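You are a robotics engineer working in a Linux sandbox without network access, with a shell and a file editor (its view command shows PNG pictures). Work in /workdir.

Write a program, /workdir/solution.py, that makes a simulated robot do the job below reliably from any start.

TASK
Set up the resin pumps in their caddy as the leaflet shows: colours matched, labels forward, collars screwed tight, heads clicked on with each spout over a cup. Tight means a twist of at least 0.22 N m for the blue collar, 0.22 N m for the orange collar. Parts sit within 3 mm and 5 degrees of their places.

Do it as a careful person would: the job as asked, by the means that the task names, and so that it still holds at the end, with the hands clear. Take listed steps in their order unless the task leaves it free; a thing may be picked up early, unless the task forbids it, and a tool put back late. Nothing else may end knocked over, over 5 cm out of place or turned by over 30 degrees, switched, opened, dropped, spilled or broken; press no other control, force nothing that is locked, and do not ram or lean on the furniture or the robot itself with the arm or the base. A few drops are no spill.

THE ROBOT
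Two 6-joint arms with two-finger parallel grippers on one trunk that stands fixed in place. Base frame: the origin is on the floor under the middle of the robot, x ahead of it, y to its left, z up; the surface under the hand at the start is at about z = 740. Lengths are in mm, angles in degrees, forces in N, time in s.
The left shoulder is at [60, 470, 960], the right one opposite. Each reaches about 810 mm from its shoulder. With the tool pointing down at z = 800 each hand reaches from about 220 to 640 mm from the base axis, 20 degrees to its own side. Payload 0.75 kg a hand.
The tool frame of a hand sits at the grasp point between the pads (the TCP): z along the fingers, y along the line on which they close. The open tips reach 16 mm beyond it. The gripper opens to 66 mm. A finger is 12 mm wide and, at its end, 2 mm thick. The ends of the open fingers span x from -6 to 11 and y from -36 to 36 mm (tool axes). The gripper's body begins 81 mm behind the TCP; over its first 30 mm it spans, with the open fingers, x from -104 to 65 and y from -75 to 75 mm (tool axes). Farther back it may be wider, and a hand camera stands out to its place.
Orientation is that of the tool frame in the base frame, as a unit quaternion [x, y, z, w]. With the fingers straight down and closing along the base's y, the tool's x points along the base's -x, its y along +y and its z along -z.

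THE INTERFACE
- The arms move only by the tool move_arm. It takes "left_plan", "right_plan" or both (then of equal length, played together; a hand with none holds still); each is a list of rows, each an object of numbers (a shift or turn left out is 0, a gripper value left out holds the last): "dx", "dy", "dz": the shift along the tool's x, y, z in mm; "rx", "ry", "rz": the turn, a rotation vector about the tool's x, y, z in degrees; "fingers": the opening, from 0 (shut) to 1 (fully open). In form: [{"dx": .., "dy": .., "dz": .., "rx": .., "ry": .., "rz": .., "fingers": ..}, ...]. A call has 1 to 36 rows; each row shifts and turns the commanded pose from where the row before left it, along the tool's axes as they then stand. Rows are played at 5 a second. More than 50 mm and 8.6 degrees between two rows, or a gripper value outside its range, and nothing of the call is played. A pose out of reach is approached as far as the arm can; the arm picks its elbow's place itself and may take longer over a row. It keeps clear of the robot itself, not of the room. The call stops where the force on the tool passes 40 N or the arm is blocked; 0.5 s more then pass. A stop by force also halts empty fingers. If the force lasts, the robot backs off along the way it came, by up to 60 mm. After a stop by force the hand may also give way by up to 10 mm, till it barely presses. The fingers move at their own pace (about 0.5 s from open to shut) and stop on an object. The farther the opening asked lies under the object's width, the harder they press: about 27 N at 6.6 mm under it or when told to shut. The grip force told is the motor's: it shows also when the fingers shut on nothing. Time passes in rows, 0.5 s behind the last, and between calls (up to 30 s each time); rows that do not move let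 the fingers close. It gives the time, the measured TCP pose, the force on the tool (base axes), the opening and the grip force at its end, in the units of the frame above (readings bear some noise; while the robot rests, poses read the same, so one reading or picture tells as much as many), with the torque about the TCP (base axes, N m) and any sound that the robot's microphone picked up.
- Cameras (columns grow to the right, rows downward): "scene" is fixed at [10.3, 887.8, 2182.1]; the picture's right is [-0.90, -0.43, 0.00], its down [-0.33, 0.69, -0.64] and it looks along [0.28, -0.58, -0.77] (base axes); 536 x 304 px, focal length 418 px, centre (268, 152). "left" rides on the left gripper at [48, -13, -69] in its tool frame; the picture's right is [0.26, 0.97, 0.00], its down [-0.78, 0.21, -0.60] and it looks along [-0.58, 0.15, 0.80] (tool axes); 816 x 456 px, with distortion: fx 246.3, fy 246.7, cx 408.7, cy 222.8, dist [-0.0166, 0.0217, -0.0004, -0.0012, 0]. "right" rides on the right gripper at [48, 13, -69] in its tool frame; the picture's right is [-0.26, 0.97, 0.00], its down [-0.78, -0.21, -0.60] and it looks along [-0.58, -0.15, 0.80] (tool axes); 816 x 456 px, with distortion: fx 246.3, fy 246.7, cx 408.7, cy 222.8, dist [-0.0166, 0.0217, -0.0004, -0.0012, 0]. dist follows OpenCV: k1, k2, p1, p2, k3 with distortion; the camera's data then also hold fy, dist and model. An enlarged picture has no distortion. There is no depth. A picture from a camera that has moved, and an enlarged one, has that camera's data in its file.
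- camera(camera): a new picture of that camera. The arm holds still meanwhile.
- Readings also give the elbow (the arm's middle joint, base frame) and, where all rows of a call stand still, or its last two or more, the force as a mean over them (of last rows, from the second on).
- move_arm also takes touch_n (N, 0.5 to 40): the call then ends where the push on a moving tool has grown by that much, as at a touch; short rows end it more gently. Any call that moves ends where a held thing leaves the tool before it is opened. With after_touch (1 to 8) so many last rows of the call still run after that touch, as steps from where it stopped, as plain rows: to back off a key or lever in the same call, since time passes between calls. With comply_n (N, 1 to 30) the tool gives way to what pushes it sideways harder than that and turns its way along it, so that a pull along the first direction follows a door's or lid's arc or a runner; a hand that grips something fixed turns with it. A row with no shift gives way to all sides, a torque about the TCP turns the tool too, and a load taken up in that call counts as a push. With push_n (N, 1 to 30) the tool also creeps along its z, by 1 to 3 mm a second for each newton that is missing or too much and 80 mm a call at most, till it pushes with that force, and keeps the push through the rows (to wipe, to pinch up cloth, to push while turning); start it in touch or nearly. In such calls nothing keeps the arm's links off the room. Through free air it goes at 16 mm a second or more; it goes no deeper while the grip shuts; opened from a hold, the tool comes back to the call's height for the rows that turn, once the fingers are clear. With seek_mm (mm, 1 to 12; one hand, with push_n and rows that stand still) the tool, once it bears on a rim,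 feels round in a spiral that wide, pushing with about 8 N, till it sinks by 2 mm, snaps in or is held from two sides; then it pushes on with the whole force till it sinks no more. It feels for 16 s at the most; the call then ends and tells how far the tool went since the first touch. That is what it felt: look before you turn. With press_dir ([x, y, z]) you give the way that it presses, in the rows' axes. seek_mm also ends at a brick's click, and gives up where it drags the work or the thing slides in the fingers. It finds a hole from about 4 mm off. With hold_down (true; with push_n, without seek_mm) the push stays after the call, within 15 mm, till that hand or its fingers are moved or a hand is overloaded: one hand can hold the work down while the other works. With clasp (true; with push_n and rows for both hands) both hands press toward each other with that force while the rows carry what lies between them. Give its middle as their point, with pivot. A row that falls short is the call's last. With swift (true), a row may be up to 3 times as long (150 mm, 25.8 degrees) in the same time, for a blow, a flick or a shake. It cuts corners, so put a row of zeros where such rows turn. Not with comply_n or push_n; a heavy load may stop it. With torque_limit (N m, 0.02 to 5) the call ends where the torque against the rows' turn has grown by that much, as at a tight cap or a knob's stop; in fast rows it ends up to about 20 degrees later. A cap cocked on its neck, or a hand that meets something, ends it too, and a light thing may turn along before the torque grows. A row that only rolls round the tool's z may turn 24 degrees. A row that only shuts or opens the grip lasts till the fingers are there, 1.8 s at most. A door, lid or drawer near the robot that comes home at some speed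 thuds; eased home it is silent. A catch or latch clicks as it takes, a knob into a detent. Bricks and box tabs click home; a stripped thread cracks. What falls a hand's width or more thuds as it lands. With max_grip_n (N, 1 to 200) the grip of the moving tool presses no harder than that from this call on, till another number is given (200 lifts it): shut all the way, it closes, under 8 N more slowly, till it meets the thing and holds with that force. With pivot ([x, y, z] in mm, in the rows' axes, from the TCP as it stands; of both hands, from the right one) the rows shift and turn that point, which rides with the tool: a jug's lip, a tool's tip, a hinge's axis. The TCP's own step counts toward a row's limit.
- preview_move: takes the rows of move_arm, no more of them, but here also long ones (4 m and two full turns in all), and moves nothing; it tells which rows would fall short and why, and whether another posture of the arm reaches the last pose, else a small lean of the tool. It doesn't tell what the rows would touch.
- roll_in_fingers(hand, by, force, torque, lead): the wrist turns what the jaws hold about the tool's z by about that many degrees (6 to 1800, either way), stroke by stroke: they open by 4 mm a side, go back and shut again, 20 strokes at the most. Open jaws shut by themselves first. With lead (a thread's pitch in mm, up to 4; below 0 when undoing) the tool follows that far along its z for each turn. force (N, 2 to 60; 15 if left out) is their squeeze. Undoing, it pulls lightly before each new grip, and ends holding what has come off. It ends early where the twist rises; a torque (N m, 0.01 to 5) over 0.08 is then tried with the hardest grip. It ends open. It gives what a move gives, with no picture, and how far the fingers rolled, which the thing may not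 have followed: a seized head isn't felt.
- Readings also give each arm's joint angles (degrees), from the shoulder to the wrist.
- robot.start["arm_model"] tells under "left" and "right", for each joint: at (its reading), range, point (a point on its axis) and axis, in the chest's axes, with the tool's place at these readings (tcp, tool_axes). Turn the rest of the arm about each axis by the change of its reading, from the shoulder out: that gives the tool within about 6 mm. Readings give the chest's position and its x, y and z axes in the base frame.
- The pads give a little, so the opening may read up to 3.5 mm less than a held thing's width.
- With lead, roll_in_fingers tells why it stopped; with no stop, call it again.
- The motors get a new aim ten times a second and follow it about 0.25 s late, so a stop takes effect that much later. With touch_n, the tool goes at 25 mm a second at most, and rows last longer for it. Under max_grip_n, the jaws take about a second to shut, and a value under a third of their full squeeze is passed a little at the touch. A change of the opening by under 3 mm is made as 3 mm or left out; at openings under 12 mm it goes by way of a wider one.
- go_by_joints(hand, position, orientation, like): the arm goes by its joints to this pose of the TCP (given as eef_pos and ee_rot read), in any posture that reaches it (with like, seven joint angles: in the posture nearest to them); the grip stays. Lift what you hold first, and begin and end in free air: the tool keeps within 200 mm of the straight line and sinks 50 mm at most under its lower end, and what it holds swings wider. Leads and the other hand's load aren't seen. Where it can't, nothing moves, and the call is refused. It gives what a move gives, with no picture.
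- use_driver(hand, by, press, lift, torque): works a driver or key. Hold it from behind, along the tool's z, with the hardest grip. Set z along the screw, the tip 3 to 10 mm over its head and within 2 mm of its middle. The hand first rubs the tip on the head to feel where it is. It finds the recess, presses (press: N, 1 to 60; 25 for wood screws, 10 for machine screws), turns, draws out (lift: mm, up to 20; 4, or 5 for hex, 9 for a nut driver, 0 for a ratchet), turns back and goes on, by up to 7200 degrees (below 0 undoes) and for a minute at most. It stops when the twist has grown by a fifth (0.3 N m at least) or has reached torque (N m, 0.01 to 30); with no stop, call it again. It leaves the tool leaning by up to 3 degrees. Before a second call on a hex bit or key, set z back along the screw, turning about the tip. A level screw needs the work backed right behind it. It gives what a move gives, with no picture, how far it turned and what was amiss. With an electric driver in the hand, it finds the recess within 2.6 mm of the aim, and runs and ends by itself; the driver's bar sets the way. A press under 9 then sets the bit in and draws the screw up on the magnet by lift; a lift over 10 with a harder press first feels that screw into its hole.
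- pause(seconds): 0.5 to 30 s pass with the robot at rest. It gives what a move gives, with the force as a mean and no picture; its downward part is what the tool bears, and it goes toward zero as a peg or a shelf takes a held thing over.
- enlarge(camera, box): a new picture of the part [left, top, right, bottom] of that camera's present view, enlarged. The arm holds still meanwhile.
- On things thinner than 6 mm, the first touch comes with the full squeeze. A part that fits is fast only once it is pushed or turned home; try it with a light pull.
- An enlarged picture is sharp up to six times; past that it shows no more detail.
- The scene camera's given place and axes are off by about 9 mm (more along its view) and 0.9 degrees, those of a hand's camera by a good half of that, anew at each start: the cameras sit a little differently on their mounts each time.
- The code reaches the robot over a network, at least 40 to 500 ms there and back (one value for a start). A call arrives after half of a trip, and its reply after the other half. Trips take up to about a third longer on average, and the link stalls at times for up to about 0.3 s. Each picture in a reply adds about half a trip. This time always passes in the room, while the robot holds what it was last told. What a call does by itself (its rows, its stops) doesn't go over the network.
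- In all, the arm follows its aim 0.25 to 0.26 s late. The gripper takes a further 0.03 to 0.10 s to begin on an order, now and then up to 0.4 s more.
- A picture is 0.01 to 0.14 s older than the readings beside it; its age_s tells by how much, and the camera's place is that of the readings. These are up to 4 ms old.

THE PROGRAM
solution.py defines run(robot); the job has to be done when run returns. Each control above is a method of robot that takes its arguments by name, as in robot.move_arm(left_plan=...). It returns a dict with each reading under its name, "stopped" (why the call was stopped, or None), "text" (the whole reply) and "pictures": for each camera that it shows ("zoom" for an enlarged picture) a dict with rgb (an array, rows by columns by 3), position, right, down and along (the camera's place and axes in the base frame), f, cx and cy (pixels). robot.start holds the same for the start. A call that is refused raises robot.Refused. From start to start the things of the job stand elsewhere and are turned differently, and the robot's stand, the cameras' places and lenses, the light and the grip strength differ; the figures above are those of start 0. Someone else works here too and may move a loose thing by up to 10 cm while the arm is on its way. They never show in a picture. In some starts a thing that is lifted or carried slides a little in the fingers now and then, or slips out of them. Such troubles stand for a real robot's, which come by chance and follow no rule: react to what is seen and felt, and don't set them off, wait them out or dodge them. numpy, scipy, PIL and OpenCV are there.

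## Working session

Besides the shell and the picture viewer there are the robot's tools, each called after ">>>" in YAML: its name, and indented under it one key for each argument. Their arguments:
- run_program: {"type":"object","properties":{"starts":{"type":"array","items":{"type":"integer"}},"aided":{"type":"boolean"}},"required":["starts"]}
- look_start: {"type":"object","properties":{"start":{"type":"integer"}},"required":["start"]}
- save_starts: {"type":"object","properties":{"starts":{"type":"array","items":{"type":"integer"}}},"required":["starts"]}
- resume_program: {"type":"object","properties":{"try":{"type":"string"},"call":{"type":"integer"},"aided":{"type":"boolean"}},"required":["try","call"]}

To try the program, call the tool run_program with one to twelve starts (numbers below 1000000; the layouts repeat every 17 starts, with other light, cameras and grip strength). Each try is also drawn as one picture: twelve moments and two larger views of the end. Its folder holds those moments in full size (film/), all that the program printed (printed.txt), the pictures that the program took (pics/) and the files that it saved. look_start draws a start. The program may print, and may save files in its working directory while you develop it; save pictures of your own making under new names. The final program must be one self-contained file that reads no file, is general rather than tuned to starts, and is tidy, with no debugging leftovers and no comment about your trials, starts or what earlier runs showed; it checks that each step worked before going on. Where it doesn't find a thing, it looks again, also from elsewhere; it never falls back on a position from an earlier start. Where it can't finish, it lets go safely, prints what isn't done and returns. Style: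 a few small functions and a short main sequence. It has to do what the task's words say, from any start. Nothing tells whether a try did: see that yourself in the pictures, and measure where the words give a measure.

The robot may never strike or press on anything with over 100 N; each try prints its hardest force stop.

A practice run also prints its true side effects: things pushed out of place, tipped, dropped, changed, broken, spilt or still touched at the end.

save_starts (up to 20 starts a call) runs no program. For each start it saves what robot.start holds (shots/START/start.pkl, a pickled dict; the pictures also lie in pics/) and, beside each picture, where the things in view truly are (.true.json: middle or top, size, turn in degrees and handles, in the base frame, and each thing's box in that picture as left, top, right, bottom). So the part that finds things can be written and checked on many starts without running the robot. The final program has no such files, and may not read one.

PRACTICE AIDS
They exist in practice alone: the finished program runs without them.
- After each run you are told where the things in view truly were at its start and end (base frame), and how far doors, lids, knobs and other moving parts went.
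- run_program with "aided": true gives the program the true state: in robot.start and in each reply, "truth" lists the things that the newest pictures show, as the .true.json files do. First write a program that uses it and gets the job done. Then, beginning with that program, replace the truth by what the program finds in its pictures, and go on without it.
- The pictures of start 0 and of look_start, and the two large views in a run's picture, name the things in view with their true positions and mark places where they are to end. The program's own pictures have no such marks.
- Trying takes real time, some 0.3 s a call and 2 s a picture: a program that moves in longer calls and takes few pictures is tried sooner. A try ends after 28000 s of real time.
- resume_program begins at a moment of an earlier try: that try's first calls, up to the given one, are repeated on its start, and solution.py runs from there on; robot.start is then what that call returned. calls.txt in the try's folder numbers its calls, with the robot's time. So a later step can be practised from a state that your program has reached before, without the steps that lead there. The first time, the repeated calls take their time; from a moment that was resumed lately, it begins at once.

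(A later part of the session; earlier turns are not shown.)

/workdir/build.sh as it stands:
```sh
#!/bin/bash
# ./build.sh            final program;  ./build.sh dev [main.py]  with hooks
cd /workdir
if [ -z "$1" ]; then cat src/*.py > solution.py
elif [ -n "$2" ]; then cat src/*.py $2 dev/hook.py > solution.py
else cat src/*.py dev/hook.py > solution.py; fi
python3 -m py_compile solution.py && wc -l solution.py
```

>>> run_program:
  starts: [3400,3401,3403,3404,3406,3407,3408,3410,3411,3413,3415,3416]
  aided: true

```text
start 3400: the program ran to its end; ended at 1660 s after 800 calls; force stops 0; side effects: none; picture: runs/049_start3400/film.png
truly, at the start (base frame, mm): pump caddy middle [482.0, -96.0, 760.0], turned -165.0 degrees; square resin bottle middle [627.0, 120.0, 812.0], turned -43.0 degrees; blue pump middle [621.0, -404.0, 830.0], turned -87.0 degrees; dosing cup middle [490.0, 148.0, 769.0], turned -107.0 degrees; square hardener bottle middle [512.0, 238.0, 812.0], turned -83.0 degrees; orange pump middle [616.0, -324.0, 830.0], turned -87.0 degrees; dosing cup middle [399.0, 272.0, 756.0], turned 65.0 degrees; blue collar middle [421.0, -298.0, 754.0], turned 157.0 degrees; blue pump head middle [514.0, -355.0, 771.0], turned 93.0 degrees; orange collar middle [432.0, -445.0, 755.0], turned 174.0 degrees; orange pump head middle [537.0, -470.0, 753.0], turned -111.0 degrees; bottle board middle [531.0, 173.0, 744.0], turned -97.0 degrees; pump board middle [543.0, -368.0, 806.0], turned -87.0 degrees
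truly, at the end (base frame, mm): pump caddy middle [329.0, -76.0, 760.0], turned 178.0 degrees; square resin bottle middle [383.0, -105.0, 820.0], turned 178.0 degrees; dosing cup middle [386.0, -43.0, 777.0], turned -176.0 degrees; square hardener bottle middle [273.0, -102.0, 820.0], turned 177.0 degrees; dosing cup middle [276.0, -41.0, 777.0], turned 103.0 degrees; blue collar middle [383.0, -105.0, 880.0], turned 135.0 degrees; blue pump head middle [385.0, -79.0, 921.0], turned 178.0 degrees; orange collar middle [273.0, -102.0, 880.0], turned 141.0 degrees; orange pump head middle [274.0, -76.0, 921.0], turned 177.0 degrees; pump board middle [544.0, -369.0, 806.0], turned -87.0 degrees
All done.

start 3401: the program ran to its end; ended at 1644 s after 783 calls; force stops 0; side effects: none; picture: runs/049_start3401/film.png
truly, at the start (base frame, mm): pump caddy middle [535.0, -86.0, 760.0], turned -87.0 degrees; square resin bottle middle [691.0, 128.0, 768.0], turned -94.0 degrees; blue pump middle [540.0, -423.0, 830.0], turned -98.0 degrees; dosing cup middle [372.0, 95.0, 756.0], turned 79.0 degrees; square hardener bottle middle [417.0, 208.0, 812.0], turned 36.0 degrees; orange pump middle [551.0, -344.0, 830.0], turned -98.0 degrees; dosing cup middle [494.0, 193.0, 769.0], turned 168.0 degrees; blue collar middle [495.0, -413.0, 757.0], turned -9.0 degrees; blue pump head middle [327.0, -396.0, 753.0], turned -77.0 degrees; orange collar middle [400.0, -319.0, 757.0], turned 132.0 degrees; orange pump head middle [398.0, -522.0, 752.0], turned -107.0 degrees; bottle board middle [516.0, 150.0, 744.0], turned -91.0 degrees; pump board middle [471.0, -373.0, 806.0], turned -98.0 degrees
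truly, at the end (base frame, mm): pump caddy middle [351.0, -100.0, 760.0], turned 179.0 degrees; square resin bottle middle [406.0, -129.0, 820.0], turned 179.0 degrees; dosing cup middle [406.0, -68.0, 777.0], turned 131.0 degrees; square hardener bottle middle [296.0, -127.0, 820.0], turned 178.0 degrees; orange pump middle [295.0, -127.0, 842.0], turned -71.0 degrees; dosing cup middle [296.0, -67.0, 777.0], turned 93.0 degrees; blue collar middle [406.0, -129.0, 880.0], turned -66.0 degrees; blue pump head middle [408.0, -103.0, 921.0], turned 179.0 degrees; orange collar middle [296.0, -127.0, 880.0], turned -50.0 degrees; orange pump head middle [295.0, -100.0, 921.0], turned 179.0 degrees; pump board middle [471.0, -373.0, 806.0], turned -98.0 degrees
the caddy is not where it was
All done.

start 3403: the program ran to its end; ended at 1652 s after 972 calls; force stops 0; side effects: none; picture: runs/049_start3403/film.png
truly, at the start (base frame, mm): pump caddy middle [537.0, -101.0, 760.0], turned -89.0 degrees; square resin bottle middle [479.0, 187.0, 812.0], turned 87.0 degrees; blue pump middle [598.0, -381.0, 830.0], turned -86.0 degrees; dosing cup middle [462.0, 64.0, 769.0], turned -40.0 degrees; square hardener bottle middle [619.0, 232.0, 812.0], turned 50.0 degrees; orange pump middle [594.0, -301.0, 830.0], turned -86.0 degrees; dosing cup middle [371.0, 195.0, 756.0], turned 50.0 degrees; blue collar middle [421.0, -449.0, 754.0], turned -71.0 degrees; blue pump head middle [501.0, -381.0, 760.0], turned -71.0 degrees; orange collar middle [514.0, -271.0, 757.0], turned -67.0 degrees; orange pump head middle [496.0, -408.0, 771.0], turned 94.0 degrees; bottle board middle [507.0, 154.0, 744.0], turned -97.0 degrees; pump board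 middle [521.0, -346.0, 806.0], turned -86.0 degrees
truly, at the end (base frame, mm): pump caddy middle [314.0, -74.0, 760.0], turned -174.0 degrees; square resin bottle middle [371.0, -95.0, 820.0], turned -174.0 degrees; dosing cup middle [365.0, -33.0, 777.0], turned -90.0 degrees; square hardener bottle middle [262.0, -107.0, 820.0], turned -174.0 degrees; dosing cup middle [257.0, -46.0, 777.0], turned 75.0 degrees; blue collar middle [371.0, -95.0, 880.0], turned 14.0 degrees; blue pump head middle [368.0, -70.0, 921.0], turned -173.0 degrees; orange collar middle [262.0, -107.0, 880.0], turned -46.0 degrees; orange pump head middle [261.0, -81.0, 921.0], turned -176.0 degrees; pump board middle [519.0, -345.0, 806.0], turned -87.0 degrees
the orange head is not where it was
the orange cup cannot be set down as it is held
All done.

start 3404: the program ran to its end; ended at 1286 s after 716 calls; force stops 0; side effects: none; picture: runs/049_start3404/film.png
truly, at the start (base frame, mm): pump caddy middle [536.0, -50.0, 760.0], turned -10.0 degrees; square resin bottle middle [586.0, 122.0, 812.0], turned 122.0 degrees; blue pump middle [621.0, -330.0, 830.0], turned -85.0 degrees; dosing cup middle [423.0, 140.0, 769.0], turned 19.0 degrees; square hardener bottle middle [529.0, 219.0, 812.0], turned -13.0 degrees; orange pump middle [614.0, -250.0, 830.0], turned -85.0 degrees; dosing cup middle [435.0, 273.0, 769.0], turned -27.0 degrees; blue collar middle [562.0, -188.0, 755.0], turned -146.0 degrees; blue pump head middle [491.0, -297.0, 758.0], turned 94.0 degrees; orange collar middle [420.0, -234.0, 755.0], turned -176.0 degrees; orange pump head middle [519.0, -359.0, 771.0], turned 95.0 degrees; bottle board middle [512.0, 212.0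, 744.0], turned -102.0 degrees; pump board middle [542.0, -296.0, 806.0], turned -85.0 degrees
truly, at the end (base frame, mm): pump caddy middle [324.0, -57.0, 760.0], turned -176.0 degrees; square resin bottle middle [381.0, -81.0, 820.0], turned -176.0 degrees; dosing cup middle [374.0, -20.0, 777.0], turned -27.0 degrees; square hardener bottle middle [271.0, -89.0, 820.0], turned -177.0 degrees; dosing cup middle [267.0, -30.0, 777.0], turned -63.0 degrees; blue collar middle [381.0, -81.0, 880.0], turned -24.0 degrees; blue pump head middle [380.0, -54.0, 921.0], turned -178.0 degrees; orange collar middle [271.0, -89.0, 880.0], turned -95.0 degrees; orange pump head middle [269.0, -64.0, 921.0], turned -176.0 degrees; pump board middle [542.0, -296.0, 806.0], turned -85.0 degrees; bottle board middle [512.0, 212.0, 744.0], turned -102.0 degrees
All done.

start 3406: the program ran to its end; ended at 1558 s after 788 calls; force stops 0; side effects: none; picture: runs/049_start3406/film.png
truly, at the start (base frame, mm): pump caddy middle [576.0, -98.0, 760.0], turned 84.0 degrees; square resin bottle middle [550.0, 118.0, 812.0], turned -60.0 degrees; blue pump middle [595.0, -391.0, 830.0], turned -93.0 degrees; dosing cup middle [451.0, 126.0, 769.0], turned 10.0 degrees; square hardener bottle middle [617.0, 224.0, 812.0], turned -111.0 degrees; orange pump middle [599.0, -311.0, 830.0], turned -93.0 degrees; dosing cup middle [448.0, 220.0, 769.0], turned -8.0 degrees; blue collar middle [535.0, -282.0, 757.0], turned -93.0 degrees; blue pump head middle [501.0, -366.0, 758.0], turned 99.0 degrees; orange collar middle [400.0, -409.0, 754.0], turned -21.0 degrees; orange pump head middle [506.0, -443.0, 755.0], turned -63.0 degrees; pump board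 middle [522.0, -347.0, 806.0], turned -93.0 degrees; bottle board middle [517.0, 140.0, 744.0], turned -92.0 degrees
truly, at the end (base frame, mm): pump caddy middle [329.0, -77.0, 760.0], turned 176.0 degrees; square resin bottle middle [383.0, -109.0, 820.0], turned 176.0 degrees; dosing cup middle [386.0, -46.0, 777.0], turned -42.0 degrees; square hardener bottle middle [273.0, -101.0, 820.0], turned 175.0 degrees; dosing cup middle [277.0, -41.0, 777.0], turned -45.0 degrees; blue collar middle [383.0, -109.0, 880.0], turned -110.0 degrees; blue pump head middle [385.0, -83.0, 921.0], turned 176.0 degrees; orange collar middle [273.0, -101.0, 880.0], turned 73.0 degrees; orange pump head middle [275.0, -75.0, 921.0], turned 176.0 degrees; pump board middle [521.0, -351.0, 806.0], turned -93.0 degrees
All done.

start 3407: the program ran to its end; ended at 1397 s after 799 calls; force stops 0; side effects: none; picture: runs/049_start3407/film.png
truly, at the start (base frame, mm): pump caddy middle [518.0, -95.0, 760.0], turned -90.0 degrees; square resin bottle middle [618.0, 80.0, 812.0], turned 1.0 degrees; blue pump middle [593.0, -394.0, 830.0], turned -86.0 degrees; dosing cup middle [474.0, 147.0, 769.0], turned -172.0 degrees; square hardener bottle middle [571.0, 215.0, 812.0], turned -114.0 degrees; orange pump middle [588.0, -314.0, 830.0], turned -86.0 degrees; dosing cup middle [457.0, 255.0, 769.0], turned -179.0 degrees; blue collar middle [625.0, -253.0, 753.0], turned -168.0 degrees; blue pump head middle [537.0, -407.0, 758.0], turned 180.0 degrees; orange collar middle [401.0, -379.0, 755.0], turned 128.0 degrees; orange pump head middle [454.0, -493.0, 753.0], turned -16.0 degrees; bottle board middle [538.0, 168.0, 744.0], turned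 -91.0 degrees; pump board middle [516.0, -359.0, 806.0], turned -86.0 degrees
truly, at the end (base frame, mm): pump caddy middle [342.0, -86.0, 760.0], turned 176.0 degrees; square resin bottle middle [396.0, -118.0, 820.0], turned 175.0 degrees; dosing cup middle [399.0, -57.0, 777.0], turned 125.0 degrees; square hardener bottle middle [286.0, -111.0, 820.0], turned 176.0 degrees; orange pump middle [287.0, -111.0, 842.0], turned -74.0 degrees; dosing cup middle [291.0, -49.0, 777.0], turned 106.0 degrees; blue collar middle [396.0, -118.0, 880.0], turned -14.0 degrees; blue pump head middle [398.0, -91.0, 921.0], turned 177.0 degrees; orange collar middle [286.0, -111.0, 880.0], turned -118.0 degrees; orange pump head middle [289.0, -85.0, 921.0], turned 175.0 degrees; pump board middle [515.0, -358.0, 806.0], turned -87.0 degrees
All done.

start 3408: the program ran to its end; ended at 1830 s after 844 calls; force stops 0; side effects: none; picture: runs/049_start3408/film.png
truly, at the start (base frame, mm): pump caddy middle [518.0, -95.0, 760.0], turned -90.0 degrees; square resin bottle middle [599.0, 62.0, 812.0], turned 75.0 degrees; blue pump middle [587.0, -401.0, 830.0], turned -91.0 degrees; dosing cup middle [472.0, 66.0, 769.0], turned -104.0 degrees; square hardener bottle middle [531.0, 345.0, 768.0], turned -89.0 degrees; orange pump middle [589.0, -321.0, 830.0], turned -91.0 degrees; dosing cup middle [371.0, 257.0, 756.0], turned -96.0 degrees; blue collar middle [406.0, -361.0, 757.0], turned -135.0 degrees; blue pump head middle [514.0, -355.0, 768.0], turned -118.0 degrees; orange collar middle [465.0, -261.0, 757.0], turned 126.0 degrees; orange pump head middle [427.0, -524.0, 752.0], turned 102.0 degrees; pump board middle [513.0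, -360.0, 806.0], turned -91.0 degrees; bottle board middle [518.0, 150.0, 744.0], turned -90.0 degrees
truly, at the end (base frame, mm): pump caddy middle [329.0, -72.0, 760.0], turned -175.0 degrees; square resin bottle middle [387.0, -95.0, 820.0], turned -175.0 degrees; dosing cup middle [381.0, -33.0, 777.0], turned -164.0 degrees; square hardener bottle middle [276.0, -105.0, 820.0], turned -175.0 degrees; dosing cup middle [271.0, -44.0, 777.0], turned 40.0 degrees; blue collar middle [387.0, -95.0, 880.0], turned -59.0 degrees; blue pump head middle [384.0, -69.0, 921.0], turned -174.0 degrees; orange collar middle [276.0, -105.0, 880.0], turned 147.0 degrees; orange pump head middle [275.0, -79.0, 921.0], turned -177.0 degrees; pump board middle [513.0, -360.0, 806.0], turned -91.0 degrees
All done.

start 3410: the program ran to its end; ended at 1390 s after 744 calls; force stops 0; side effects: none; picture: runs/049_start3410/film.png
truly, at the start (base frame, mm): pump caddy middle [547.0, -99.0, 760.0], turned -93.0 degrees; square resin bottle middle [470.0, 165.0, 812.0], turned -145.0 degrees; blue pump middle [589.0, -403.0, 830.0], turned -86.0 degrees; dosing cup middle [405.0, 74.0, 769.0], turned 103.0 degrees; square hardener bottle middle [551.0, 252.0, 812.0], turned 139.0 degrees; orange pump middle [584.0, -323.0, 830.0], turned -86.0 degrees; dosing cup middle [437.0, 282.0, 756.0], turned -168.0 degrees; blue collar middle [619.0, -269.0, 754.0], turned -168.0 degrees; blue pump head middle [413.0, -385.0, 758.0], turned 19.0 degrees; orange collar middle [399.0, -290.0, 757.0], turned 70.0 degrees; orange pump head middle [559.0, -497.0, 753.0], turned 20.0 degrees; bottle board middle [501.0, 157.0, 744.0], turned -80.0 degrees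; pump board middle [512.0, -368.0, 806.0], turned -86.0 degrees
truly, at the end (base frame, mm): pump caddy middle [333.0, -76.0, 760.0], turned -180.0 degrees; square resin bottle middle [389.0, -103.0, 820.0], turned -180.0 degrees; dosing cup middle [389.0, -43.0, 777.0], turned 82.0 degrees; square hardener bottle middle [278.0, -104.0, 820.0], turned 179.0 degrees; dosing cup middle [280.0, -43.0, 777.0], turned 39.0 degrees; blue collar middle [389.0, -103.0, 880.0], turned 7.0 degrees; blue pump head middle [389.0, -78.0, 921.0], turned -179.0 degrees; orange collar middle [278.0, -104.0, 880.0], turned 14.0 degrees; orange pump head middle [278.0, -78.0, 921.0], turned 180.0 degrees; pump board middle [512.0, -368.0, 806.0], turned -86.0 degrees
All done.

start 3411: the program ran to its end; ended at 1442 s after 802 calls; force stops 1, the hardest at 42 N; side effects: none; picture: runs/049_start3411/film.png
truly, at the start (base frame, mm): pump caddy middle [570.0, -106.0, 760.0], turned -90.0 degrees; square resin bottle middle [579.0, 102.0, 812.0], turned -85.0 degrees; blue pump middle [595.0, -378.0, 830.0], turned -85.0 degrees; dosing cup middle [474.0, 111.0, 769.0], turned -56.0 degrees; square hardener bottle middle [495.0, 236.0, 812.0], turned 156.0 degrees; orange pump middle [588.0, -298.0, 830.0], turned -85.0 degrees; dosing cup middle [415.0, 212.0, 769.0], turned -12.0 degrees; blue collar middle [402.0, -257.0, 754.0], turned -13.0 degrees; blue pump head middle [368.0, -458.0, 752.0], turned -138.0 degrees; orange collar middle [602.0, -443.0, 755.0], turned 12.0 degrees; orange pump head middle [515.0, -401.0, 769.0], turned -64.0 degrees; pump board middle [516.0, -344.0, 806.0], turned -85.0 degrees; bottle board middle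 [507.0, 137.0, 744.0], turned -94.0 degrees
truly, at the end (base frame, mm): pump caddy middle [321.0, -67.0, 760.0], turned -179.0 degrees; square resin bottle middle [377.0, -93.0, 820.0], turned -179.0 degrees; dosing cup middle [375.0, -33.0, 777.0], turned -136.0 degrees; square hardener bottle middle [267.0, -96.0, 820.0], turned -179.0 degrees; dosing cup middle [264.0, -34.0, 777.0], turned -61.0 degrees; blue collar middle [377.0, -93.0, 880.0], turned -54.0 degrees; blue pump head middle [376.0, -66.0, 921.0], turned -178.0 degrees; orange collar middle [267.0, -96.0, 880.0], turned 72.0 degrees; orange pump head middle [266.0, -70.0, 921.0], turned -179.0 degrees; pump board middle [516.0, -344.0, 806.0], turned -85.0 degrees
the caddy is not where it was
All done.

start 3413: the program ran to its end; ended at 1557 s after 838 calls; force stops 0; side effects: none; picture: runs/049_start3413/film.png
truly, at the start (base frame, mm): pump caddy middle [541.0, -92.0, 760.0], turned -98.0 degrees; square resin bottle middle [488.0, 94.0, 812.0], turned 40.0 degrees; blue pump middle [595.0, -388.0, 830.0], turned -89.0 degrees; dosing cup middle [541.0, 197.0, 769.0], turned -46.0 degrees; square hardener bottle middle [626.0, 258.0, 812.0], turned 126.0 degrees; orange pump middle [593.0, -308.0, 830.0], turned -89.0 degrees; dosing cup middle [390.0, 258.0, 756.0], turned -87.0 degrees; blue collar middle [399.0, -403.0, 754.0], turned 63.0 degrees; blue pump head middle [477.0, -346.0, 758.0], turned 170.0 degrees; orange collar middle [454.0, -263.0, 757.0], turned 99.0 degrees; orange pump head middle [561.0, -456.0, 755.0], turned 54.0 degrees; bottle board middle [539.0, 168.0, 744.0], turned -85.0 degrees; pump board middle [519.0, -350.0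, 806.0], turned -89.0 degrees
truly, at the end (base frame, mm): pump caddy middle [330.0, -82.0, 760.0], turned 177.0 degrees; square resin bottle middle [384.0, -113.0, 820.0], turned 177.0 degrees; dosing cup middle [387.0, -50.0, 777.0], turned -63.0 degrees; square hardener bottle middle [274.0, -107.0, 820.0], turned 176.0 degrees; orange pump middle [274.0, -108.0, 842.0], turned -67.0 degrees; dosing cup middle [278.0, -46.0, 777.0], turned 19.0 degrees; blue collar middle [384.0, -113.0, 880.0], turned -21.0 degrees; blue pump head middle [384.0, -87.0, 921.0], turned 178.0 degrees; orange collar middle [274.0, -107.0, 880.0], turned -32.0 degrees; orange pump head middle [275.0, -82.0, 921.0], turned 177.0 degrees; pump board middle [518.0, -350.0, 806.0], turned -89.0 degrees
the left arm was stopped: stopped in row 5 (left hand): the held thing left the tool; the commanded pose is now the measured one
All done.

start 3415: the program ran to its end; ended at 1670 s after 767 calls; force stops 0; side effects: none; picture: runs/049_start3415/film.png
truly, at the start (base frame, mm): pump caddy middle [517.0, -94.0, 760.0], turned -91.0 degrees; square resin bottle middle [668.0, 106.0, 791.0], turned -91.0 degrees; blue pump middle [603.0, -383.0, 830.0], turned -90.0 degrees; dosing cup middle [484.0, 243.0, 769.0], turned -18.0 degrees; square hardener bottle middle [614.0, 188.0, 812.0], turned -86.0 degrees; orange pump middle [602.0, -303.0, 830.0], turned -90.0 degrees; dosing cup middle [531.0, 63.0, 769.0], turned -89.0 degrees; blue collar middle [635.0, -234.0, 753.0], turned -159.0 degrees; blue pump head middle [357.0, -311.0, 752.0], turned 144.0 degrees; orange collar middle [592.0, -436.0, 757.0], turned 109.0 degrees; orange pump head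 middle [505.0, -456.0, 752.0], turned 31.0 degrees; pump board middle [528.0, -343.0, 806.0], turned -90.0 degrees
truly, at the end (base frame, mm): pump caddy middle [321.0, -77.0, 760.0], turned 172.0 degrees; square resin bottle middle [372.0, -113.0, 820.0], turned 172.0 degrees; dosing cup middle [273.0, -36.0, 777.0], turned -70.0 degrees; square hardener bottle middle [263.0, -97.0, 820.0], turned 172.0 degrees; dosing cup middle [381.0, -51.0, 777.0], turned -179.0 degrees; blue collar middle [372.0, -113.0, 880.0], turned -27.0 degrees; blue pump head middle [375.0, -86.0, 921.0], turned 173.0 degrees; orange collar middle [263.0, -97.0, 880.0], turned 148.0 degrees; orange pump head middle [266.0, -72.0, 921.0], turned 172.0 degrees; pump board middle [531.0, -343.0, 806.0], turned -88.0 degrees
the blue cup cannot be set down as it is held
All done.

start 3416: the program ran to its end; ended at 1506 s after 741 calls; force stops 0; side effects: none; picture: runs/049_start3416/film.png
truly, at the start (base frame, mm): pump caddy middle [503.0, -78.0, 760.0], turned 170.0 degrees; square resin bottle middle [496.0, 193.0, 812.0], turned -126.0 degrees; blue pump middle [624.0, -395.0, 830.0], turned -92.0 degrees; dosing cup middle [516.0, 83.0, 769.0], turned -123.0 degrees; square hardener bottle middle [590.0, 238.0, 812.0], turned -140.0 degrees; orange pump middle [626.0, -315.0, 830.0], turned -92.0 degrees; dosing cup middle [384.0, 135.0, 756.0], turned -75.0 degrees; blue collar middle [559.0, -343.0, 757.0], turned -42.0 degrees; blue pump head middle [391.0, -250.0, 752.0], turned -18.0 degrees; orange collar middle [432.0, -375.0, 754.0], turned -140.0 degrees; orange pump head middle [510.0, -446.0, 754.0], turned 43.0 degrees; pump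 board middle [550.0, -353.0, 806.0], turned -92.0 degrees
truly, at the end (base frame, mm): pump caddy middle [333.0, -73.0, 760.0], turned 176.0 degrees; square resin bottle middle [385.0, -105.0, 820.0], turned 176.0 degrees; dosing cup middle [279.0, -37.0, 777.0], turned 165.0 degrees; square hardener bottle middle [275.0, -97.0, 820.0], turned 176.0 degrees; dosing cup middle [391.0, -44.0, 777.0], turned -58.0 degrees; blue collar middle [385.0, -105.0, 880.0], turned -41.0 degrees; blue pump head middle [388.0, -79.0, 921.0], turned 174.0 degrees; orange collar middle [275.0, -97.0, 880.0], turned 164.0 degrees; orange pump head middle [278.0, -71.0, 921.0], turned 174.0 degrees; pump board middle [550.0, -353.0, 806.0], turned -92.0 degrees
All done.
```

```bash
cd /workdir; for r in runs/043_* runs/045_* runs/046_* runs/049_*; do grep -H -E "heard: .*(thud|crack)|force on the tool|STOP.*force|passed 40" $r/log.txt | sed 's/runs.//; s/.log.txt//' | cut -c1-190; done; echo; for r in runs/049_start3415 runs/049_start3403; do n=$(grep -n "cannot be set down" $r/log.txt | head -1 | cut -d: -f1); sed -n "$((n-26)),$((n+3))p" $r/log.txt | grep -v -E "PIC|fine" | cut -c1-130 | tail -14; echo; done
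```

```text
046_start1703:[85 t165]     move_arm right 6 {} [334.8, -113.9, 787.4] F [-1.8, -1.3, -0.5] w 62.7  stopped in row 5 (right hand): the force on the tool passed its limit at 40 N (the reading
046_start1732:[576 t1060]     move_arm right 2 {} [336.2, -73.2, 1062.9] F [1.4, 0.7, -3.4] w 35.0  heard: thud
049_start3411:[100 t198]     move_arm right 6 {} [346.0, -122.3, 787.4] F [4.9, 8.1, 0.5] w 57.6  stopped in row 5 (right hand): the force on the tool passed its limit at 42 N (the readings 

[637 t1404]     move_arm left 6 {} [498.2, 63.8, 798.6] F [-6.5, 6.3, 4.2] w 55.0  
[637 t1404] << settle 0.3
[638 t1404]   fused blue cup q 0.99 seen 1.00 chi 10 err [4.9 4.3 0.5] tilt 0/0 yaw -5/-89
[638 t1404] << settle 0.4
[639 t1407]     move_arm left 5 {} [517.4, 62.7, 783.5] F [-4.8, 6.7, 4.3] w 55.0  
[639 t1407] << settle 1.1
[640 t1410]     move_arm left 2 {'max_grip_n': 6} [517.7, 61.4, 783.6] F [-4.1, 5.3, 3.1] w 34.8  
[641 t1412]     move_arm left 7 {} [517.3, 62.1, 813.8] F [4.7, -6.8, -5.7] w 34.7  
[642 t1412]   fused blue cup q 0.92 seen 0.89 chi 2 err [ 4.4  4.7 -0.2] tilt 3/0 yaw -5/-89
[642 t1412] >> set_down left 
[642 t1412] !! set_down the blue cup cannot be set down as it is held
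[642 t1412] !! install the blue cup cannot be set down as it is held
[642 t1412] >> recover
[643 t1414]     move_arm left 5 {} [517.1, 62.3, 842.9] F [3.1, -6.5, -4.9] w 34.7  

[886 t1520]     move_arm left 5 {} [355.2, 218.4, 784.9] F [-4.1, 4.0, 3.0] w 55.7  
[886 t1520] << settle 0.5
[887 t1520]   fused orange cup q 0.95 seen 1.00 chi 1 err [ 5.2 -0.1 -1.8] tilt 83/83 yaw -121/50
[887 t1520] << settle 0.6
[888 t1521]     move_arm left 5 {} [369.0, 216.5, 765.6] F [-3.0, 3.5, 5.3] w 55.7  
[888 t1521] << settle 1.1
[889 t1524]     move_arm left 2 {'max_grip_n': 6} [370.5, 216.2, 765.2] F [-1.9, 2.4, 2.3] w 33.9  
[890 t1526]     move_arm left 6 {} [368.2, 217.3, 792.8] F [3.2, -3.6, -5.6] w 33.9  
[891 t1526]   fused orange cup q 0.91 seen 0.90 chi 1 err [ 6.5 -0.2 -2.4] tilt 79/83 yaw -129/53
[891 t1526] >> set_down left 
[891 t1526] !! set_down the orange cup cannot be set down as it is held
[891 t1526] !! install the orange cup cannot be set down as it is held
[891 t1526] >> recover
[892 t1528]     move_arm left 5 {} [365.9, 215.8, 821.3] F [-0.1, -0.1, -6.4] w 33.9  
```

```bash
cd /workdir; ./build.sh; cp solution.py /tmp/solution_050.py; grep -n -i -E "truth|pickle|open\(|DEV\b|start [0-9]|run [0-9]|TODO" solution.py; grep -n "#" solution.py | grep -v "# -----" | cut -c1-150; grep -n "print(" solution.py
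```

```text
2468 solution.py
2463:    todo = [("finding the parts", survey), ("caddy within reach", bring_caddy)] + leaflet_steps()
2464:    while todo and attempt(*todo[0][1:]):
2465:        todo.pop(0)
2468:    print("Not done: " + ", ".join(step[0] for step in todo) if todo else "All done.")
319:        self.fast = False  # screwed tight or clicked on
320:        self.taken_from = None  # its pose before it was last picked up
321:        self.seats = {}  # for each thing that it might have dropped into: its pose on that
322:        self.labels = np.zeros((4, 3))  # of a bottle: how often each face showed blue, orange or blank
633:# Weights on the logarithms of red, green and blue that grow towards the inside of each colour.
900:# For each kind: the turn about its z after which it looks the same (0 if round),
901:# and the ways in which it may lie, as turns about its y and x.
1515:# Where each kind may be pinched: height on its axis, width, step between the headings that suit, and a cost.
1552:    if thing.kind == "cup":  # its tilt doesn't show to a camera that is level with its rim
1782:HEADROOM = {"bottle": 4, "pump": 4, "collar": 7.5, "head": 7.5, "cup": 4}  # how far above its place a thing may bear
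1783:NUDGED = np.array([1, 1, 0.1, 0.1, 0.1, 0.5])  # how far the work may have shifted a thing that stands in it
1784:SHEEN = np.array([1.5, 0, 1.5, 0, 2, 0])  # how far a cup's glossy sides mislead the camera of the hand that holds it
2208:TWISTS = (0.3, 0.28, 0.26)  # N m; the lesser ones are for fingers that slip before the first
2406:            print(trouble)
2468:    print("Not done: " + ", ".join(step[0] for step in todo) if todo else "All done.")
```

>>> run_program:
  starts: [5105,5106,5107,5108,5109,5110,5111,5112,5113,5114,5115,5116]

```text
start 5105: the program ran to its end; ended at 1585 s after 854 calls; force stops 0; side effects: none; picture: runs/050_start5105/film.png
truly, at the start (base frame, mm): pump caddy middle [518.0, -95.0, 760.0], turned -90.0 degrees; square resin bottle middle [664.0, 181.0, 768.0], turned -8.0 degrees; blue pump middle [570.0, -397.0, 830.0], turned -88.0 degrees; dosing cup middle [460.0, 141.0, 769.0], turned 104.0 degrees; square hardener bottle middle [470.0, 251.0, 812.0], turned -117.0 degrees; orange pump middle [568.0, -317.0, 830.0], turned -88.0 degrees; dosing cup middle [563.0, 91.0, 769.0], turned 45.0 degrees; blue collar middle [520.0, -268.0, 757.0], turned -35.0 degrees; blue pump head middle [378.0, -377.0, 752.0], turned 174.0 degrees; orange collar middle [609.0, -450.0, 754.0], turned 21.0 degrees; orange pump head middle [441.0, -513.0, 752.0], turned -67.0 degrees; pump board middle [494.0, -359.0, 806.0], turned -88.0 degrees; bottle board middle [467.0, 161.0, 744.0], turned -71.0 degrees
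truly, at the end (base frame, mm): pump caddy middle [349.0, -94.0, 760.0], turned -173.0 degrees; square resin bottle middle [407.0, -115.0, 820.0], turned -174.0 degrees; blue pump middle [407.0, -114.0, 842.0], turned -53.0 degrees; dosing cup middle [400.0, -55.0, 777.0], turned 97.0 degrees; square hardener bottle middle [297.0, -128.0, 820.0], turned -174.0 degrees; orange pump middle [297.0, -129.0, 842.0], turned -74.0 degrees; dosing cup middle [289.0, -67.0, 777.0], turned 4.0 degrees; blue collar middle [407.0, -115.0, 880.0], turned 43.0 degrees; blue pump head middle [403.0, -88.0, 921.0], turned -173.0 degrees; orange collar middle [297.0, -128.0, 880.0], turned 166.0 degrees; orange pump head middle [294.0, -103.0, 921.0], turned -172.0 degrees; pump board middle [494.0, -359.0, 806.0], turned -88.0 degrees
the caddy is not where it was
the blue bottle is not where it was
the right arm was stopped: stopped in row 4 (right hand): the held thing left the tool; the commanded pose is now the measured one
All done.

start 5106: the program ran to its end; ended at 644 s after 358 calls; force stops 0; side effects: none; picture: runs/050_start5106/film.png
truly, at the start (base frame, mm): pump caddy middle [576.0, -98.0, 760.0], turned 84.0 degrees; square resin bottle middle [550.0, 118.0, 812.0], turned -60.0 degrees; blue pump middle [595.0, -391.0, 830.0], turned -93.0 degrees; dosing cup middle [451.0, 126.0, 769.0], turned 10.0 degrees; square hardener bottle middle [617.0, 224.0, 812.0], turned -111.0 degrees; orange pump middle [599.0, -311.0, 830.0], turned -93.0 degrees; dosing cup middle [448.0, 220.0, 769.0], turned -8.0 degrees; blue collar middle [535.0, -282.0, 757.0], turned -93.0 degrees; blue pump head middle [501.0, -366.0, 758.0], turned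 99.0 degrees; orange collar middle [400.0, -409.0, 754.0], turned -21.0 degrees; orange pump head middle [506.0, -443.0, 755.0], turned -63.0 degrees; pump board middle [522.0, -347.0, 806.0], turned -93.0 degrees; bottle board middle [517.0, 140.0, 744.0], turned -92.0 degrees
truly, at the end (base frame, mm): pump caddy middle [298.0, -154.0, 760.0], turned -176.0 degrees; square resin bottle middle [244.0, 120.0, 804.0], turned 121.0 degrees; blue pump middle [596.0, -394.0, 830.0], turned -92.0 degrees; dosing cup middle [451.0, 126.0, 769.0], turned 10.0 degrees; square hardener bottle middle [617.0, 224.0, 812.0], turned -111.0 degrees; orange pump middle [598.0, -314.0, 830.0], turned -92.0 degrees; dosing cup middle [448.0, 220.0, 769.0], turned -8.0 degrees; blue collar middle [534.0, -287.0, 757.0], turned -92.0 degrees; blue pump head middle [502.0, -370.0, 758.0], turned 100.0 degrees; orange collar middle [401.0, -412.0, 754.0], turned -26.0 degrees; orange pump head middle [508.0, -448.0, 755.0], turned -64.0 degrees; pump board middle [522.0, -352.0, 806.0], turned -92.0 degrees
the caddy is not where it was
the caddy is not where it was
the caddy is not where it was
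the caddy is not where it was
the caddy is not where it was
the caddy is not where it was
Not done: bottles in their pockets, blue pump in its bottle, orange pump in its bottle, blue collar tight, orange collar tight, blue head clicked on, orange head clicked on, cup under the blue spout, cup under the orange spout, last look

start 5107: the program ran to its end; ended at 1614 s after 817 calls; force stops 0; side effects: none; picture: runs/050_start5107/film.png
truly, at the start (base frame, mm): pump caddy middle [518.0, -95.0, 760.0], turned -90.0 degrees; square resin bottle middle [618.0, 80.0, 812.0], turned 1.0 degrees; blue pump middle [593.0, -394.0, 830.0], turned -86.0 degrees; dosing cup middle [474.0, 147.0, 769.0], turned -172.0 degrees; square hardener bottle middle [571.0, 215.0, 812.0], turned -114.0 degrees; orange pump middle [588.0, -314.0, 830.0], turned -86.0 degrees; dosing cup middle [457.0, 255.0, 769.0], turned -179.0 degrees; blue collar middle [625.0, -253.0, 753.0], turned -168.0 degrees; blue pump head middle [537.0, -407.0, 758.0], turned 180.0 degrees; orange collar middle [401.0, -379.0, 755.0], turned 128.0 degrees; orange pump head middle [454.0, -493.0, 753.0], turned -16.0 degrees; pump board middle [516.0, -359.0, 806.0], turned -86.0 degrees; bottle board middle [538.0, 168.0, 744.0], turned -91.0 degrees
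truly, at the end (base frame, mm): pump caddy middle [340.0, -94.0, 760.0], turned 180.0 degrees; square resin bottle middle [396.0, -122.0, 820.0], turned 180.0 degrees; dosing cup middle [394.0, -60.0, 777.0], turned 111.0 degrees; square hardener bottle middle [285.0, -122.0, 820.0], turned 178.0 degrees; dosing cup middle [286.0, -60.0, 777.0], turned 140.0 degrees; blue collar middle [396.0, -122.0, 880.0], turned -10.0 degrees; blue pump head middle [396.0, -97.0, 921.0], turned -180.0 degrees; orange collar middle [285.0, -122.0, 880.0], turned -35.0 degrees; orange pump head middle [284.0, -95.0, 921.0], turned -178.0 degrees; pump board middle [514.0, -357.0, 806.0], turned -87.0 degrees
All done.

start 5108: the program ran to its end; ended at 1648 s after 861 calls; force stops 0; side effects: none; picture: runs/050_start5108/film.png
truly, at the start (base frame, mm): pump caddy middle [518.0, -95.0, 760.0], turned -90.0 degrees; square resin bottle middle [599.0, 62.0, 812.0], turned 76.0 degrees; blue pump middle [587.0, -401.0, 830.0], turned -91.0 degrees; dosing cup middle [472.0, 66.0, 769.0], turned -104.0 degrees; square hardener bottle middle [531.0, 345.0, 768.0], turned -89.0 degrees; orange pump middle [589.0, -321.0, 830.0], turned -91.0 degrees; dosing cup middle [371.0, 258.0, 756.0], turned -96.0 degrees; blue collar middle [406.0, -361.0, 757.0], turned -135.0 degrees; blue pump head middle [514.0, -354.0, 768.0], turned -118.0 degrees; orange collar middle [465.0, -260.0, 757.0], turned 126.0 degrees; orange pump head middle [427.0, -524.0, 752.0], turned 102.0 degrees; bottle board middle [518.0, 150.0, 744.0], turned -90.0 degrees; pump board middle [513.0, -359.0, 806.0], turned -91.0 degrees
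truly, at the end (base frame, mm): pump caddy middle [331.0, -75.0, 760.0], turned -175.0 degrees; square resin bottle middle [389.0, -99.0, 820.0], turned -176.0 degrees; dosing cup middle [382.0, -39.0, 777.0], turned -158.0 degrees; square hardener bottle middle [279.0, -108.0, 820.0], turned -175.0 degrees; dosing cup middle [275.0, -47.0, 777.0], turned 63.0 degrees; blue collar middle [389.0, -99.0, 880.0], turned 127.0 degrees; blue pump head middle [386.0, -73.0, 921.0], turned -174.0 degrees; orange collar middle [279.0, -108.0, 880.0], turned 108.0 degrees; orange pump head middle [277.0, -83.0, 921.0], turned -175.0 degrees; pump board middle [513.0, -361.0, 806.0], turned -91.0 degrees
All done.

start 5109: the program ran to its end; ended at 1805 s after 834 calls; force stops 0; side effects: none; picture: runs/050_start5109/film.png
truly, at the start (base frame, mm): pump caddy middle [584.0, -39.0, 760.0], turned 20.0 degrees; square resin bottle middle [550.0, 172.0, 812.0], turned 172.0 degrees; blue pump middle [632.0, -344.0, 830.0], turned -97.0 degrees; dosing cup middle [442.0, 242.0, 756.0], turned 117.0 degrees; square hardener bottle middle [651.0, 312.0, 809.0], turned -133.0 degrees; orange pump middle [641.0, -265.0, 830.0], turned -97.0 degrees; dosing cup middle [523.0, 307.0, 769.0], turned -54.0 degrees; blue collar middle [466.0, -394.0, 754.0], turned -111.0 degrees; blue pump head middle [535.0, -278.0, 771.0], turned 83.0 degrees; orange collar middle [462.0, -236.0, 757.0], turned 99.0 degrees; orange pump head middle [500.0, -330.0, 758.0], turned -127.0 degrees; pump board middle [562.0, -296.0, 806.0], turned -97.0 degrees
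truly, at the end (base frame, mm): pump caddy middle [341.0, -77.0, 760.0], turned 179.0 degrees; square resin bottle middle [396.0, -106.0, 820.0], turned 180.0 degrees; blue pump middle [395.0, -106.0, 842.0], turned -88.0 degrees; dosing cup middle [398.0, -44.0, 777.0], turned -107.0 degrees; square hardener bottle middle [286.0, -104.0, 820.0], turned 179.0 degrees; orange pump middle [285.0, -104.0, 842.0], turned -95.0 degrees; dosing cup middle [284.0, -41.0, 777.0], turned -103.0 degrees; blue collar middle [396.0, -106.0, 880.0], turned -116.0 degrees; blue pump head middle [397.0, -80.0, 921.0], turned 177.0 degrees; orange collar middle [286.0, -104.0, 880.0], turned 1.0 degrees; orange pump head middle [286.0, -78.0, 921.0], turned 179.0 degrees; pump board middle [562.0, -311.0, 806.0], turned -92.0 degrees
All done.

start 5110: the program ran to its end; ended at 1429 s after 830 calls; force stops 0; side effects: none; picture: runs/050_start5110/film.png
truly, at the start (base frame, mm): pump caddy middle [547.0, -99.0, 760.0], turned -93.0 degrees; square resin bottle middle [470.0, 165.0, 812.0], turned -145.0 degrees; blue pump middle [589.0, -403.0, 830.0], turned -86.0 degrees; dosing cup middle [405.0, 74.0, 769.0], turned 103.0 degrees; square hardener bottle middle [552.0, 252.0, 812.0], turned 139.0 degrees; orange pump middle [584.0, -323.0, 830.0], turned -86.0 degrees; dosing cup middle [438.0, 281.0, 756.0], turned -168.0 degrees; blue collar middle [619.0, -269.0, 754.0], turned -168.0 degrees; blue pump head middle [412.0, -385.0, 758.0], turned 19.0 degrees; orange collar middle [399.0, -290.0, 757.0], turned 70.0 degrees; orange pump head middle [558.0, -497.0, 753.0], turned 20.0 degrees; pump board middle [512.0, -368.0, 806.0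], turned -86.0 degrees; bottle board middle [501.0, 157.0, 744.0], turned -80.0 degrees
truly, at the end (base frame, mm): pump caddy middle [329.0, -76.0, 760.0], turned 179.0 degrees; square resin bottle middle [385.0, -105.0, 820.0], turned 179.0 degrees; blue pump middle [385.0, -104.0, 842.0], turned -42.0 degrees; dosing cup middle [385.0, -43.0, 777.0], turned 78.0 degrees; square hardener bottle middle [274.0, -103.0, 820.0], turned 178.0 degrees; orange pump middle [274.0, -104.0, 842.0], turned -69.0 degrees; dosing cup middle [277.0, -43.0, 777.0], turned 26.0 degrees; blue collar middle [385.0, -105.0, 880.0], turned -138.0 degrees; blue pump head middle [386.0, -78.0, 921.0], turned 178.0 degrees; orange collar middle [274.0, -103.0, 880.0], turned -45.0 degrees; orange pump head middle [274.0, -78.0, 921.0], turned 179.0 degrees; pump board middle [511.0, -369.0, 806.0], turned -86.0 degrees
All done.

start 5111: the program ran to its end; ended at 1385 s after 777 calls; force stops 0; side effects: none; picture: runs/050_start5111/film.png
truly, at the start (base frame, mm): pump caddy middle [570.0, -106.0, 760.0], turned -90.0 degrees; square resin bottle middle [579.0, 102.0, 812.0], turned -85.0 degrees; blue pump middle [595.0, -378.0, 830.0], turned -85.0 degrees; dosing cup middle [474.0, 111.0, 769.0], turned -56.0 degrees; square hardener bottle middle [495.0, 236.0, 812.0], turned 156.0 degrees; orange pump middle [588.0, -298.0, 830.0], turned -85.0 degrees; dosing cup middle [415.0, 212.0, 769.0], turned -12.0 degrees; blue collar middle [402.0, -257.0, 754.0], turned -13.0 degrees; blue pump head middle [368.0, -458.0, 752.0], turned -138.0 degrees; orange collar middle [602.0, -443.0, 755.0], turned 12.0 degrees; orange pump head middle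 [515.0, -401.0, 769.0], turned -64.0 degrees; pump board middle [516.0, -344.0, 806.0], turned -85.0 degrees; bottle board middle [507.0, 137.0, 744.0], turned -94.0 degrees; leaflet middle [762.0, -18.0, 873.0], turned -89.0 degrees
truly, at the end (base frame, mm): pump caddy middle [322.0, -71.0, 760.0], turned -180.0 degrees; square resin bottle middle [377.0, -99.0, 820.0], turned -180.0 degrees; dosing cup middle [377.0, -35.0, 777.0], turned -98.0 degrees; square hardener bottle middle [268.0, -99.0, 820.0], turned 179.0 degrees; orange pump middle [267.0, -99.0, 842.0], turned -60.0 degrees; dosing cup middle [267.0, -37.0, 777.0], turned -45.0 degrees; blue collar middle [377.0, -99.0, 880.0], turned -97.0 degrees; blue pump head middle [377.0, -72.0, 921.0], turned 180.0 degrees; orange collar middle [268.0, -99.0, 880.0], turned 17.0 degrees; orange pump head middle [268.0, -73.0, 921.0], turned 180.0 degrees; pump board middle [516.0, -345.0, 806.0], turned -85.0 degrees
All done.

start 5112: the program ran to its end; ended at 1536 s after 821 calls; force stops 0; side effects: none; picture: runs/050_start5112/film.png
truly, at the start (base frame, mm): pump caddy middle [535.0, -36.0, 760.0], turned -26.0 degrees; square resin bottle middle [582.0, 136.0, 812.0], turned -72.0 degrees; blue pump middle [616.0, -315.0, 830.0], turned -90.0 degrees; dosing cup middle [378.0, 155.0, 756.0], turned 98.0 degrees; square hardener bottle middle [642.0, 384.0, 768.0], turned -25.0 degrees; orange pump middle [616.0, -235.0, 830.0], turned -90.0 degrees; dosing cup middle [500.0, 252.0, 769.0], turned 73.0 degrees; blue collar middle [551.0, -210.0, 757.0], turned -90.0 degrees; blue pump head middle [512.0, -260.0, 771.0], turned 90.0 degrees; orange collar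 middle [460.0, -204.0, 757.0], turned -122.0 degrees; orange pump head middle [525.0, -361.0, 753.0], turned 148.0 degrees; bottle board middle [518.0, 200.0, 744.0], turned -90.0 degrees; pump board middle [541.0, -275.0, 806.0], turned -90.0 degrees
truly, at the end (base frame, mm): pump caddy middle [322.0, -83.0, 760.0], turned -173.0 degrees; square resin bottle middle [380.0, -105.0, 820.0], turned -174.0 degrees; blue pump middle [379.0, -104.0, 842.0], turned -37.0 degrees; dosing cup middle [374.0, -44.0, 777.0], turned 177.0 degrees; square hardener bottle middle [271.0, -117.0, 820.0], turned -174.0 degrees; orange pump middle [271.0, -117.0, 842.0], turned -107.0 degrees; dosing cup middle [265.0, -57.0, 777.0], turned 36.0 degrees; blue collar middle [380.0, -105.0, 880.0], turned -64.0 degrees; blue pump head middle [376.0, -79.0, 921.0], turned -172.0 degrees; orange collar middle [271.0, -117.0, 880.0], turned 175.0 degrees; orange pump head middle [268.0, -91.0, 921.0], turned -173.0 degrees; pump board middle [538.0, -283.0, 806.0], turned -88.0 degrees; bottle board middle [518.0, 200.0, 744.0], turned -90.0 degrees
All done.

start 5113: the program ran to its end; ended at 1433 s after 799 calls; force stops 0; side effects: none; picture: runs/050_start5113/film.png
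truly, at the start (base frame, mm): pump caddy middle [541.0, -92.0, 760.0], turned -98.0 degrees; square resin bottle middle [488.0, 94.0, 812.0], turned 40.0 degrees; blue pump middle [595.0, -388.0, 830.0], turned -89.0 degrees; dosing cup middle [540.0, 197.0, 769.0], turned -46.0 degrees; square hardener bottle middle [626.0, 258.0, 812.0], turned 126.0 degrees; orange pump middle [593.0, -308.0, 830.0], turned -89.0 degrees; dosing cup middle [390.0, 258.0, 756.0], turned -87.0 degrees; blue collar middle [399.0, -403.0, 754.0], turned 63.0 degrees; blue pump head middle [478.0, -346.0, 758.0], turned 170.0 degrees; orange collar middle [455.0, -263.0, 757.0], turned 99.0 degrees; orange pump head middle [562.0, -456.0, 755.0], turned 55.0 degrees; bottle board middle [539.0, 169.0, 744.0], turned -85.0 degrees; pump board middle [519.0, -350.0, 806.0], turned -89.0 degrees
truly, at the end (base frame, mm): pump caddy middle [331.0, -72.0, 760.0], turned -180.0 degrees; square resin bottle middle [386.0, -100.0, 820.0], turned 179.0 degrees; dosing cup middle [386.0, -39.0, 777.0], turned -60.0 degrees; square hardener bottle middle [276.0, -101.0, 820.0], turned 180.0 degrees; dosing cup middle [278.0, -40.0, 777.0], turned 15.0 degrees; blue collar middle [386.0, -100.0, 880.0], turned -41.0 degrees; blue pump head middle [386.0, -74.0, 921.0], turned -179.0 degrees; orange collar middle [276.0, -101.0, 880.0], turned 117.0 degrees; orange pump head middle [277.0, -75.0, 921.0], turned 179.0 degrees; pump board middle [519.0, -350.0, 806.0], turned -89.0 degrees
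the left arm was stopped: stopped in row 24 (left hand): the held thing left the tool; the commanded pose is now the measured one
the orange cup cannot be set down as it is held
All done.

start 5114: the program ran to its end; ended at 1573 s after 887 calls; force stops 0; side effects: none; picture: runs/050_start5114/film.png
truly, at the start (base frame, mm): pump caddy middle [564.0, -98.0, 760.0], turned -110.0 degrees; square resin bottle middle [593.0, 119.0, 812.0], turned -13.0 degrees; blue pump middle [605.0, -387.0, 830.0], turned -81.0 degrees; dosing cup middle [407.0, 82.0, 769.0], turned -62.0 degrees; square hardener bottle middle [604.0, 245.0, 812.0], turned 53.0 degrees; orange pump middle [593.0, -308.0, 830.0], turned -81.0 degrees; dosing cup middle [499.0, 251.0, 769.0], turned 75.0 degrees; blue collar middle [544.0, -366.0, 757.0], turned 169.0 degrees; blue pump head middle [619.0, -442.0, 753.0], turned 125.0 degrees; orange collar middle [456.0, -304.0, 757.0], turned -81.0 degrees; orange pump head middle [463.0, -448.0, 758.0], turned -112.0 degrees; bottle board middle [505.0, 155.0, 744.0], turned -88.0 degrees; pump board middle [525.0, -359.0, 806.0], turned -81.0 degrees
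truly, at the end (base frame, mm): pump caddy middle [331.0, -85.0, 760.0], turned 178.0 degrees; square resin bottle middle [385.0, -115.0, 820.0], turned 177.0 degrees; dosing cup middle [388.0, -55.0, 777.0], turned -98.0 degrees; square hardener bottle middle [276.0, -111.0, 820.0], turned 177.0 degrees; dosing cup middle [279.0, -48.0, 777.0], turned 19.0 degrees; blue collar middle [385.0, -115.0, 880.0], turned 141.0 degrees; blue pump head middle [387.0, -90.0, 921.0], turned 177.0 degrees; orange collar middle [276.0, -111.0, 880.0], turned 141.0 degrees; orange pump head middle [277.0, -85.0, 921.0], turned 177.0 degrees; pump board middle [525.0, -359.0, 806.0], turned -81.0 degrees
All done.

start 5115: the program ran to its end; ended at 1725 s after 801 calls; force stops 0; side effects: none; picture: runs/050_start5115/film.png
truly, at the start (base frame, mm): pump caddy middle [517.0, -94.0, 760.0], turned -91.0 degrees; square resin bottle middle [668.0, 106.0, 791.0], turned -91.0 degrees; blue pump middle [603.0, -383.0, 830.0], turned -90.0 degrees; dosing cup middle [484.0, 243.0, 769.0], turned -18.0 degrees; square hardener bottle middle [614.0, 188.0, 812.0], turned -86.0 degrees; orange pump middle [602.0, -303.0, 830.0], turned -90.0 degrees; dosing cup middle [531.0, 63.0, 769.0], turned -89.0 degrees; blue collar middle [635.0, -234.0, 753.0], turned -159.0 degrees; blue pump head middle [357.0, -311.0, 752.0], turned 144.0 degrees; orange collar middle [592.0, -436.0, 757.0], turned 109.0 degrees; orange pump head middle [505.0, -456.0, 752.0], turned 31.0 degrees; pump board middle [528.0, -343.0, 806.0], turned -90.0 degrees; bottle board middle [505.0, 146.0, 744.0], turned -88.0 degrees
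truly, at the end (base frame, mm): pump caddy middle [328.0, -80.0, 760.0], turned -180.0 degrees; square resin bottle middle [383.0, -109.0, 820.0], turned -180.0 degrees; dosing cup middle [271.0, -47.0, 777.0], turned -71.0 degrees; square hardener bottle middle [273.0, -108.0, 820.0], turned 179.0 degrees; dosing cup middle [383.0, -45.0, 777.0], turned 171.0 degrees; blue collar middle [383.0, -109.0, 880.0], turned -68.0 degrees; blue pump head middle [383.0, -83.0, 921.0], turned -179.0 degrees; orange collar middle [273.0, -108.0, 880.0], turned 155.0 degrees; orange pump head middle [274.0, -83.0, 921.0], turned 179.0 degrees; pump board middle [531.0, -348.0, 806.0], turned -87.0 degrees
All done.

start 5116: the program ran to its end; ended at 1357 s after 749 calls; force stops 0; side effects: none; picture: runs/050_start5116/film.png
truly, at the start (base frame, mm): pump caddy middle [503.0, -78.0, 760.0], turned 170.0 degrees; square resin bottle middle [496.0, 193.0, 812.0], turned -126.0 degrees; blue pump middle [624.0, -395.0, 830.0], turned -92.0 degrees; dosing cup middle [516.0, 83.0, 769.0], turned -123.0 degrees; square hardener bottle middle [590.0, 238.0, 812.0], turned -140.0 degrees; orange pump middle [626.0, -315.0, 830.0], turned -92.0 degrees; dosing cup middle [384.0, 135.0, 756.0], turned -75.0 degrees; blue collar middle [559.0, -343.0, 757.0], turned -42.0 degrees; blue pump head middle [391.0, -250.0, 752.0], turned -18.0 degrees; orange collar middle [432.0, -375.0, 754.0], turned -140.0 degrees; orange pump head middle [510.0, -446.0, 754.0], turned 43.0 degrees; bottle board middle [525.0, 152.0, 744.0], turned -92.0 degrees; pump board middle [550.0, -353.0, 806.0], turned -92.0 degrees
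truly, at the end (base frame, mm): pump caddy middle [330.0, -72.0, 760.0], turned 177.0 degrees; square resin bottle middle [384.0, -103.0, 820.0], turned 176.0 degrees; dosing cup middle [278.0, -35.0, 777.0], turned -152.0 degrees; square hardener bottle middle [274.0, -97.0, 820.0], turned 177.0 degrees; dosing cup middle [388.0, -43.0, 777.0], turned -41.0 degrees; blue collar middle [384.0, -103.0, 880.0], turned 125.0 degrees; blue pump head middle [386.0, -78.0, 921.0], turned 177.0 degrees; orange collar middle [274.0, -97.0, 880.0], turned -2.0 degrees; orange pump head middle [276.0, -71.0, 921.0], turned 175.0 degrees; pump board middle [550.0, -353.0, 806.0], turned -92.0 degrees
All done.
```

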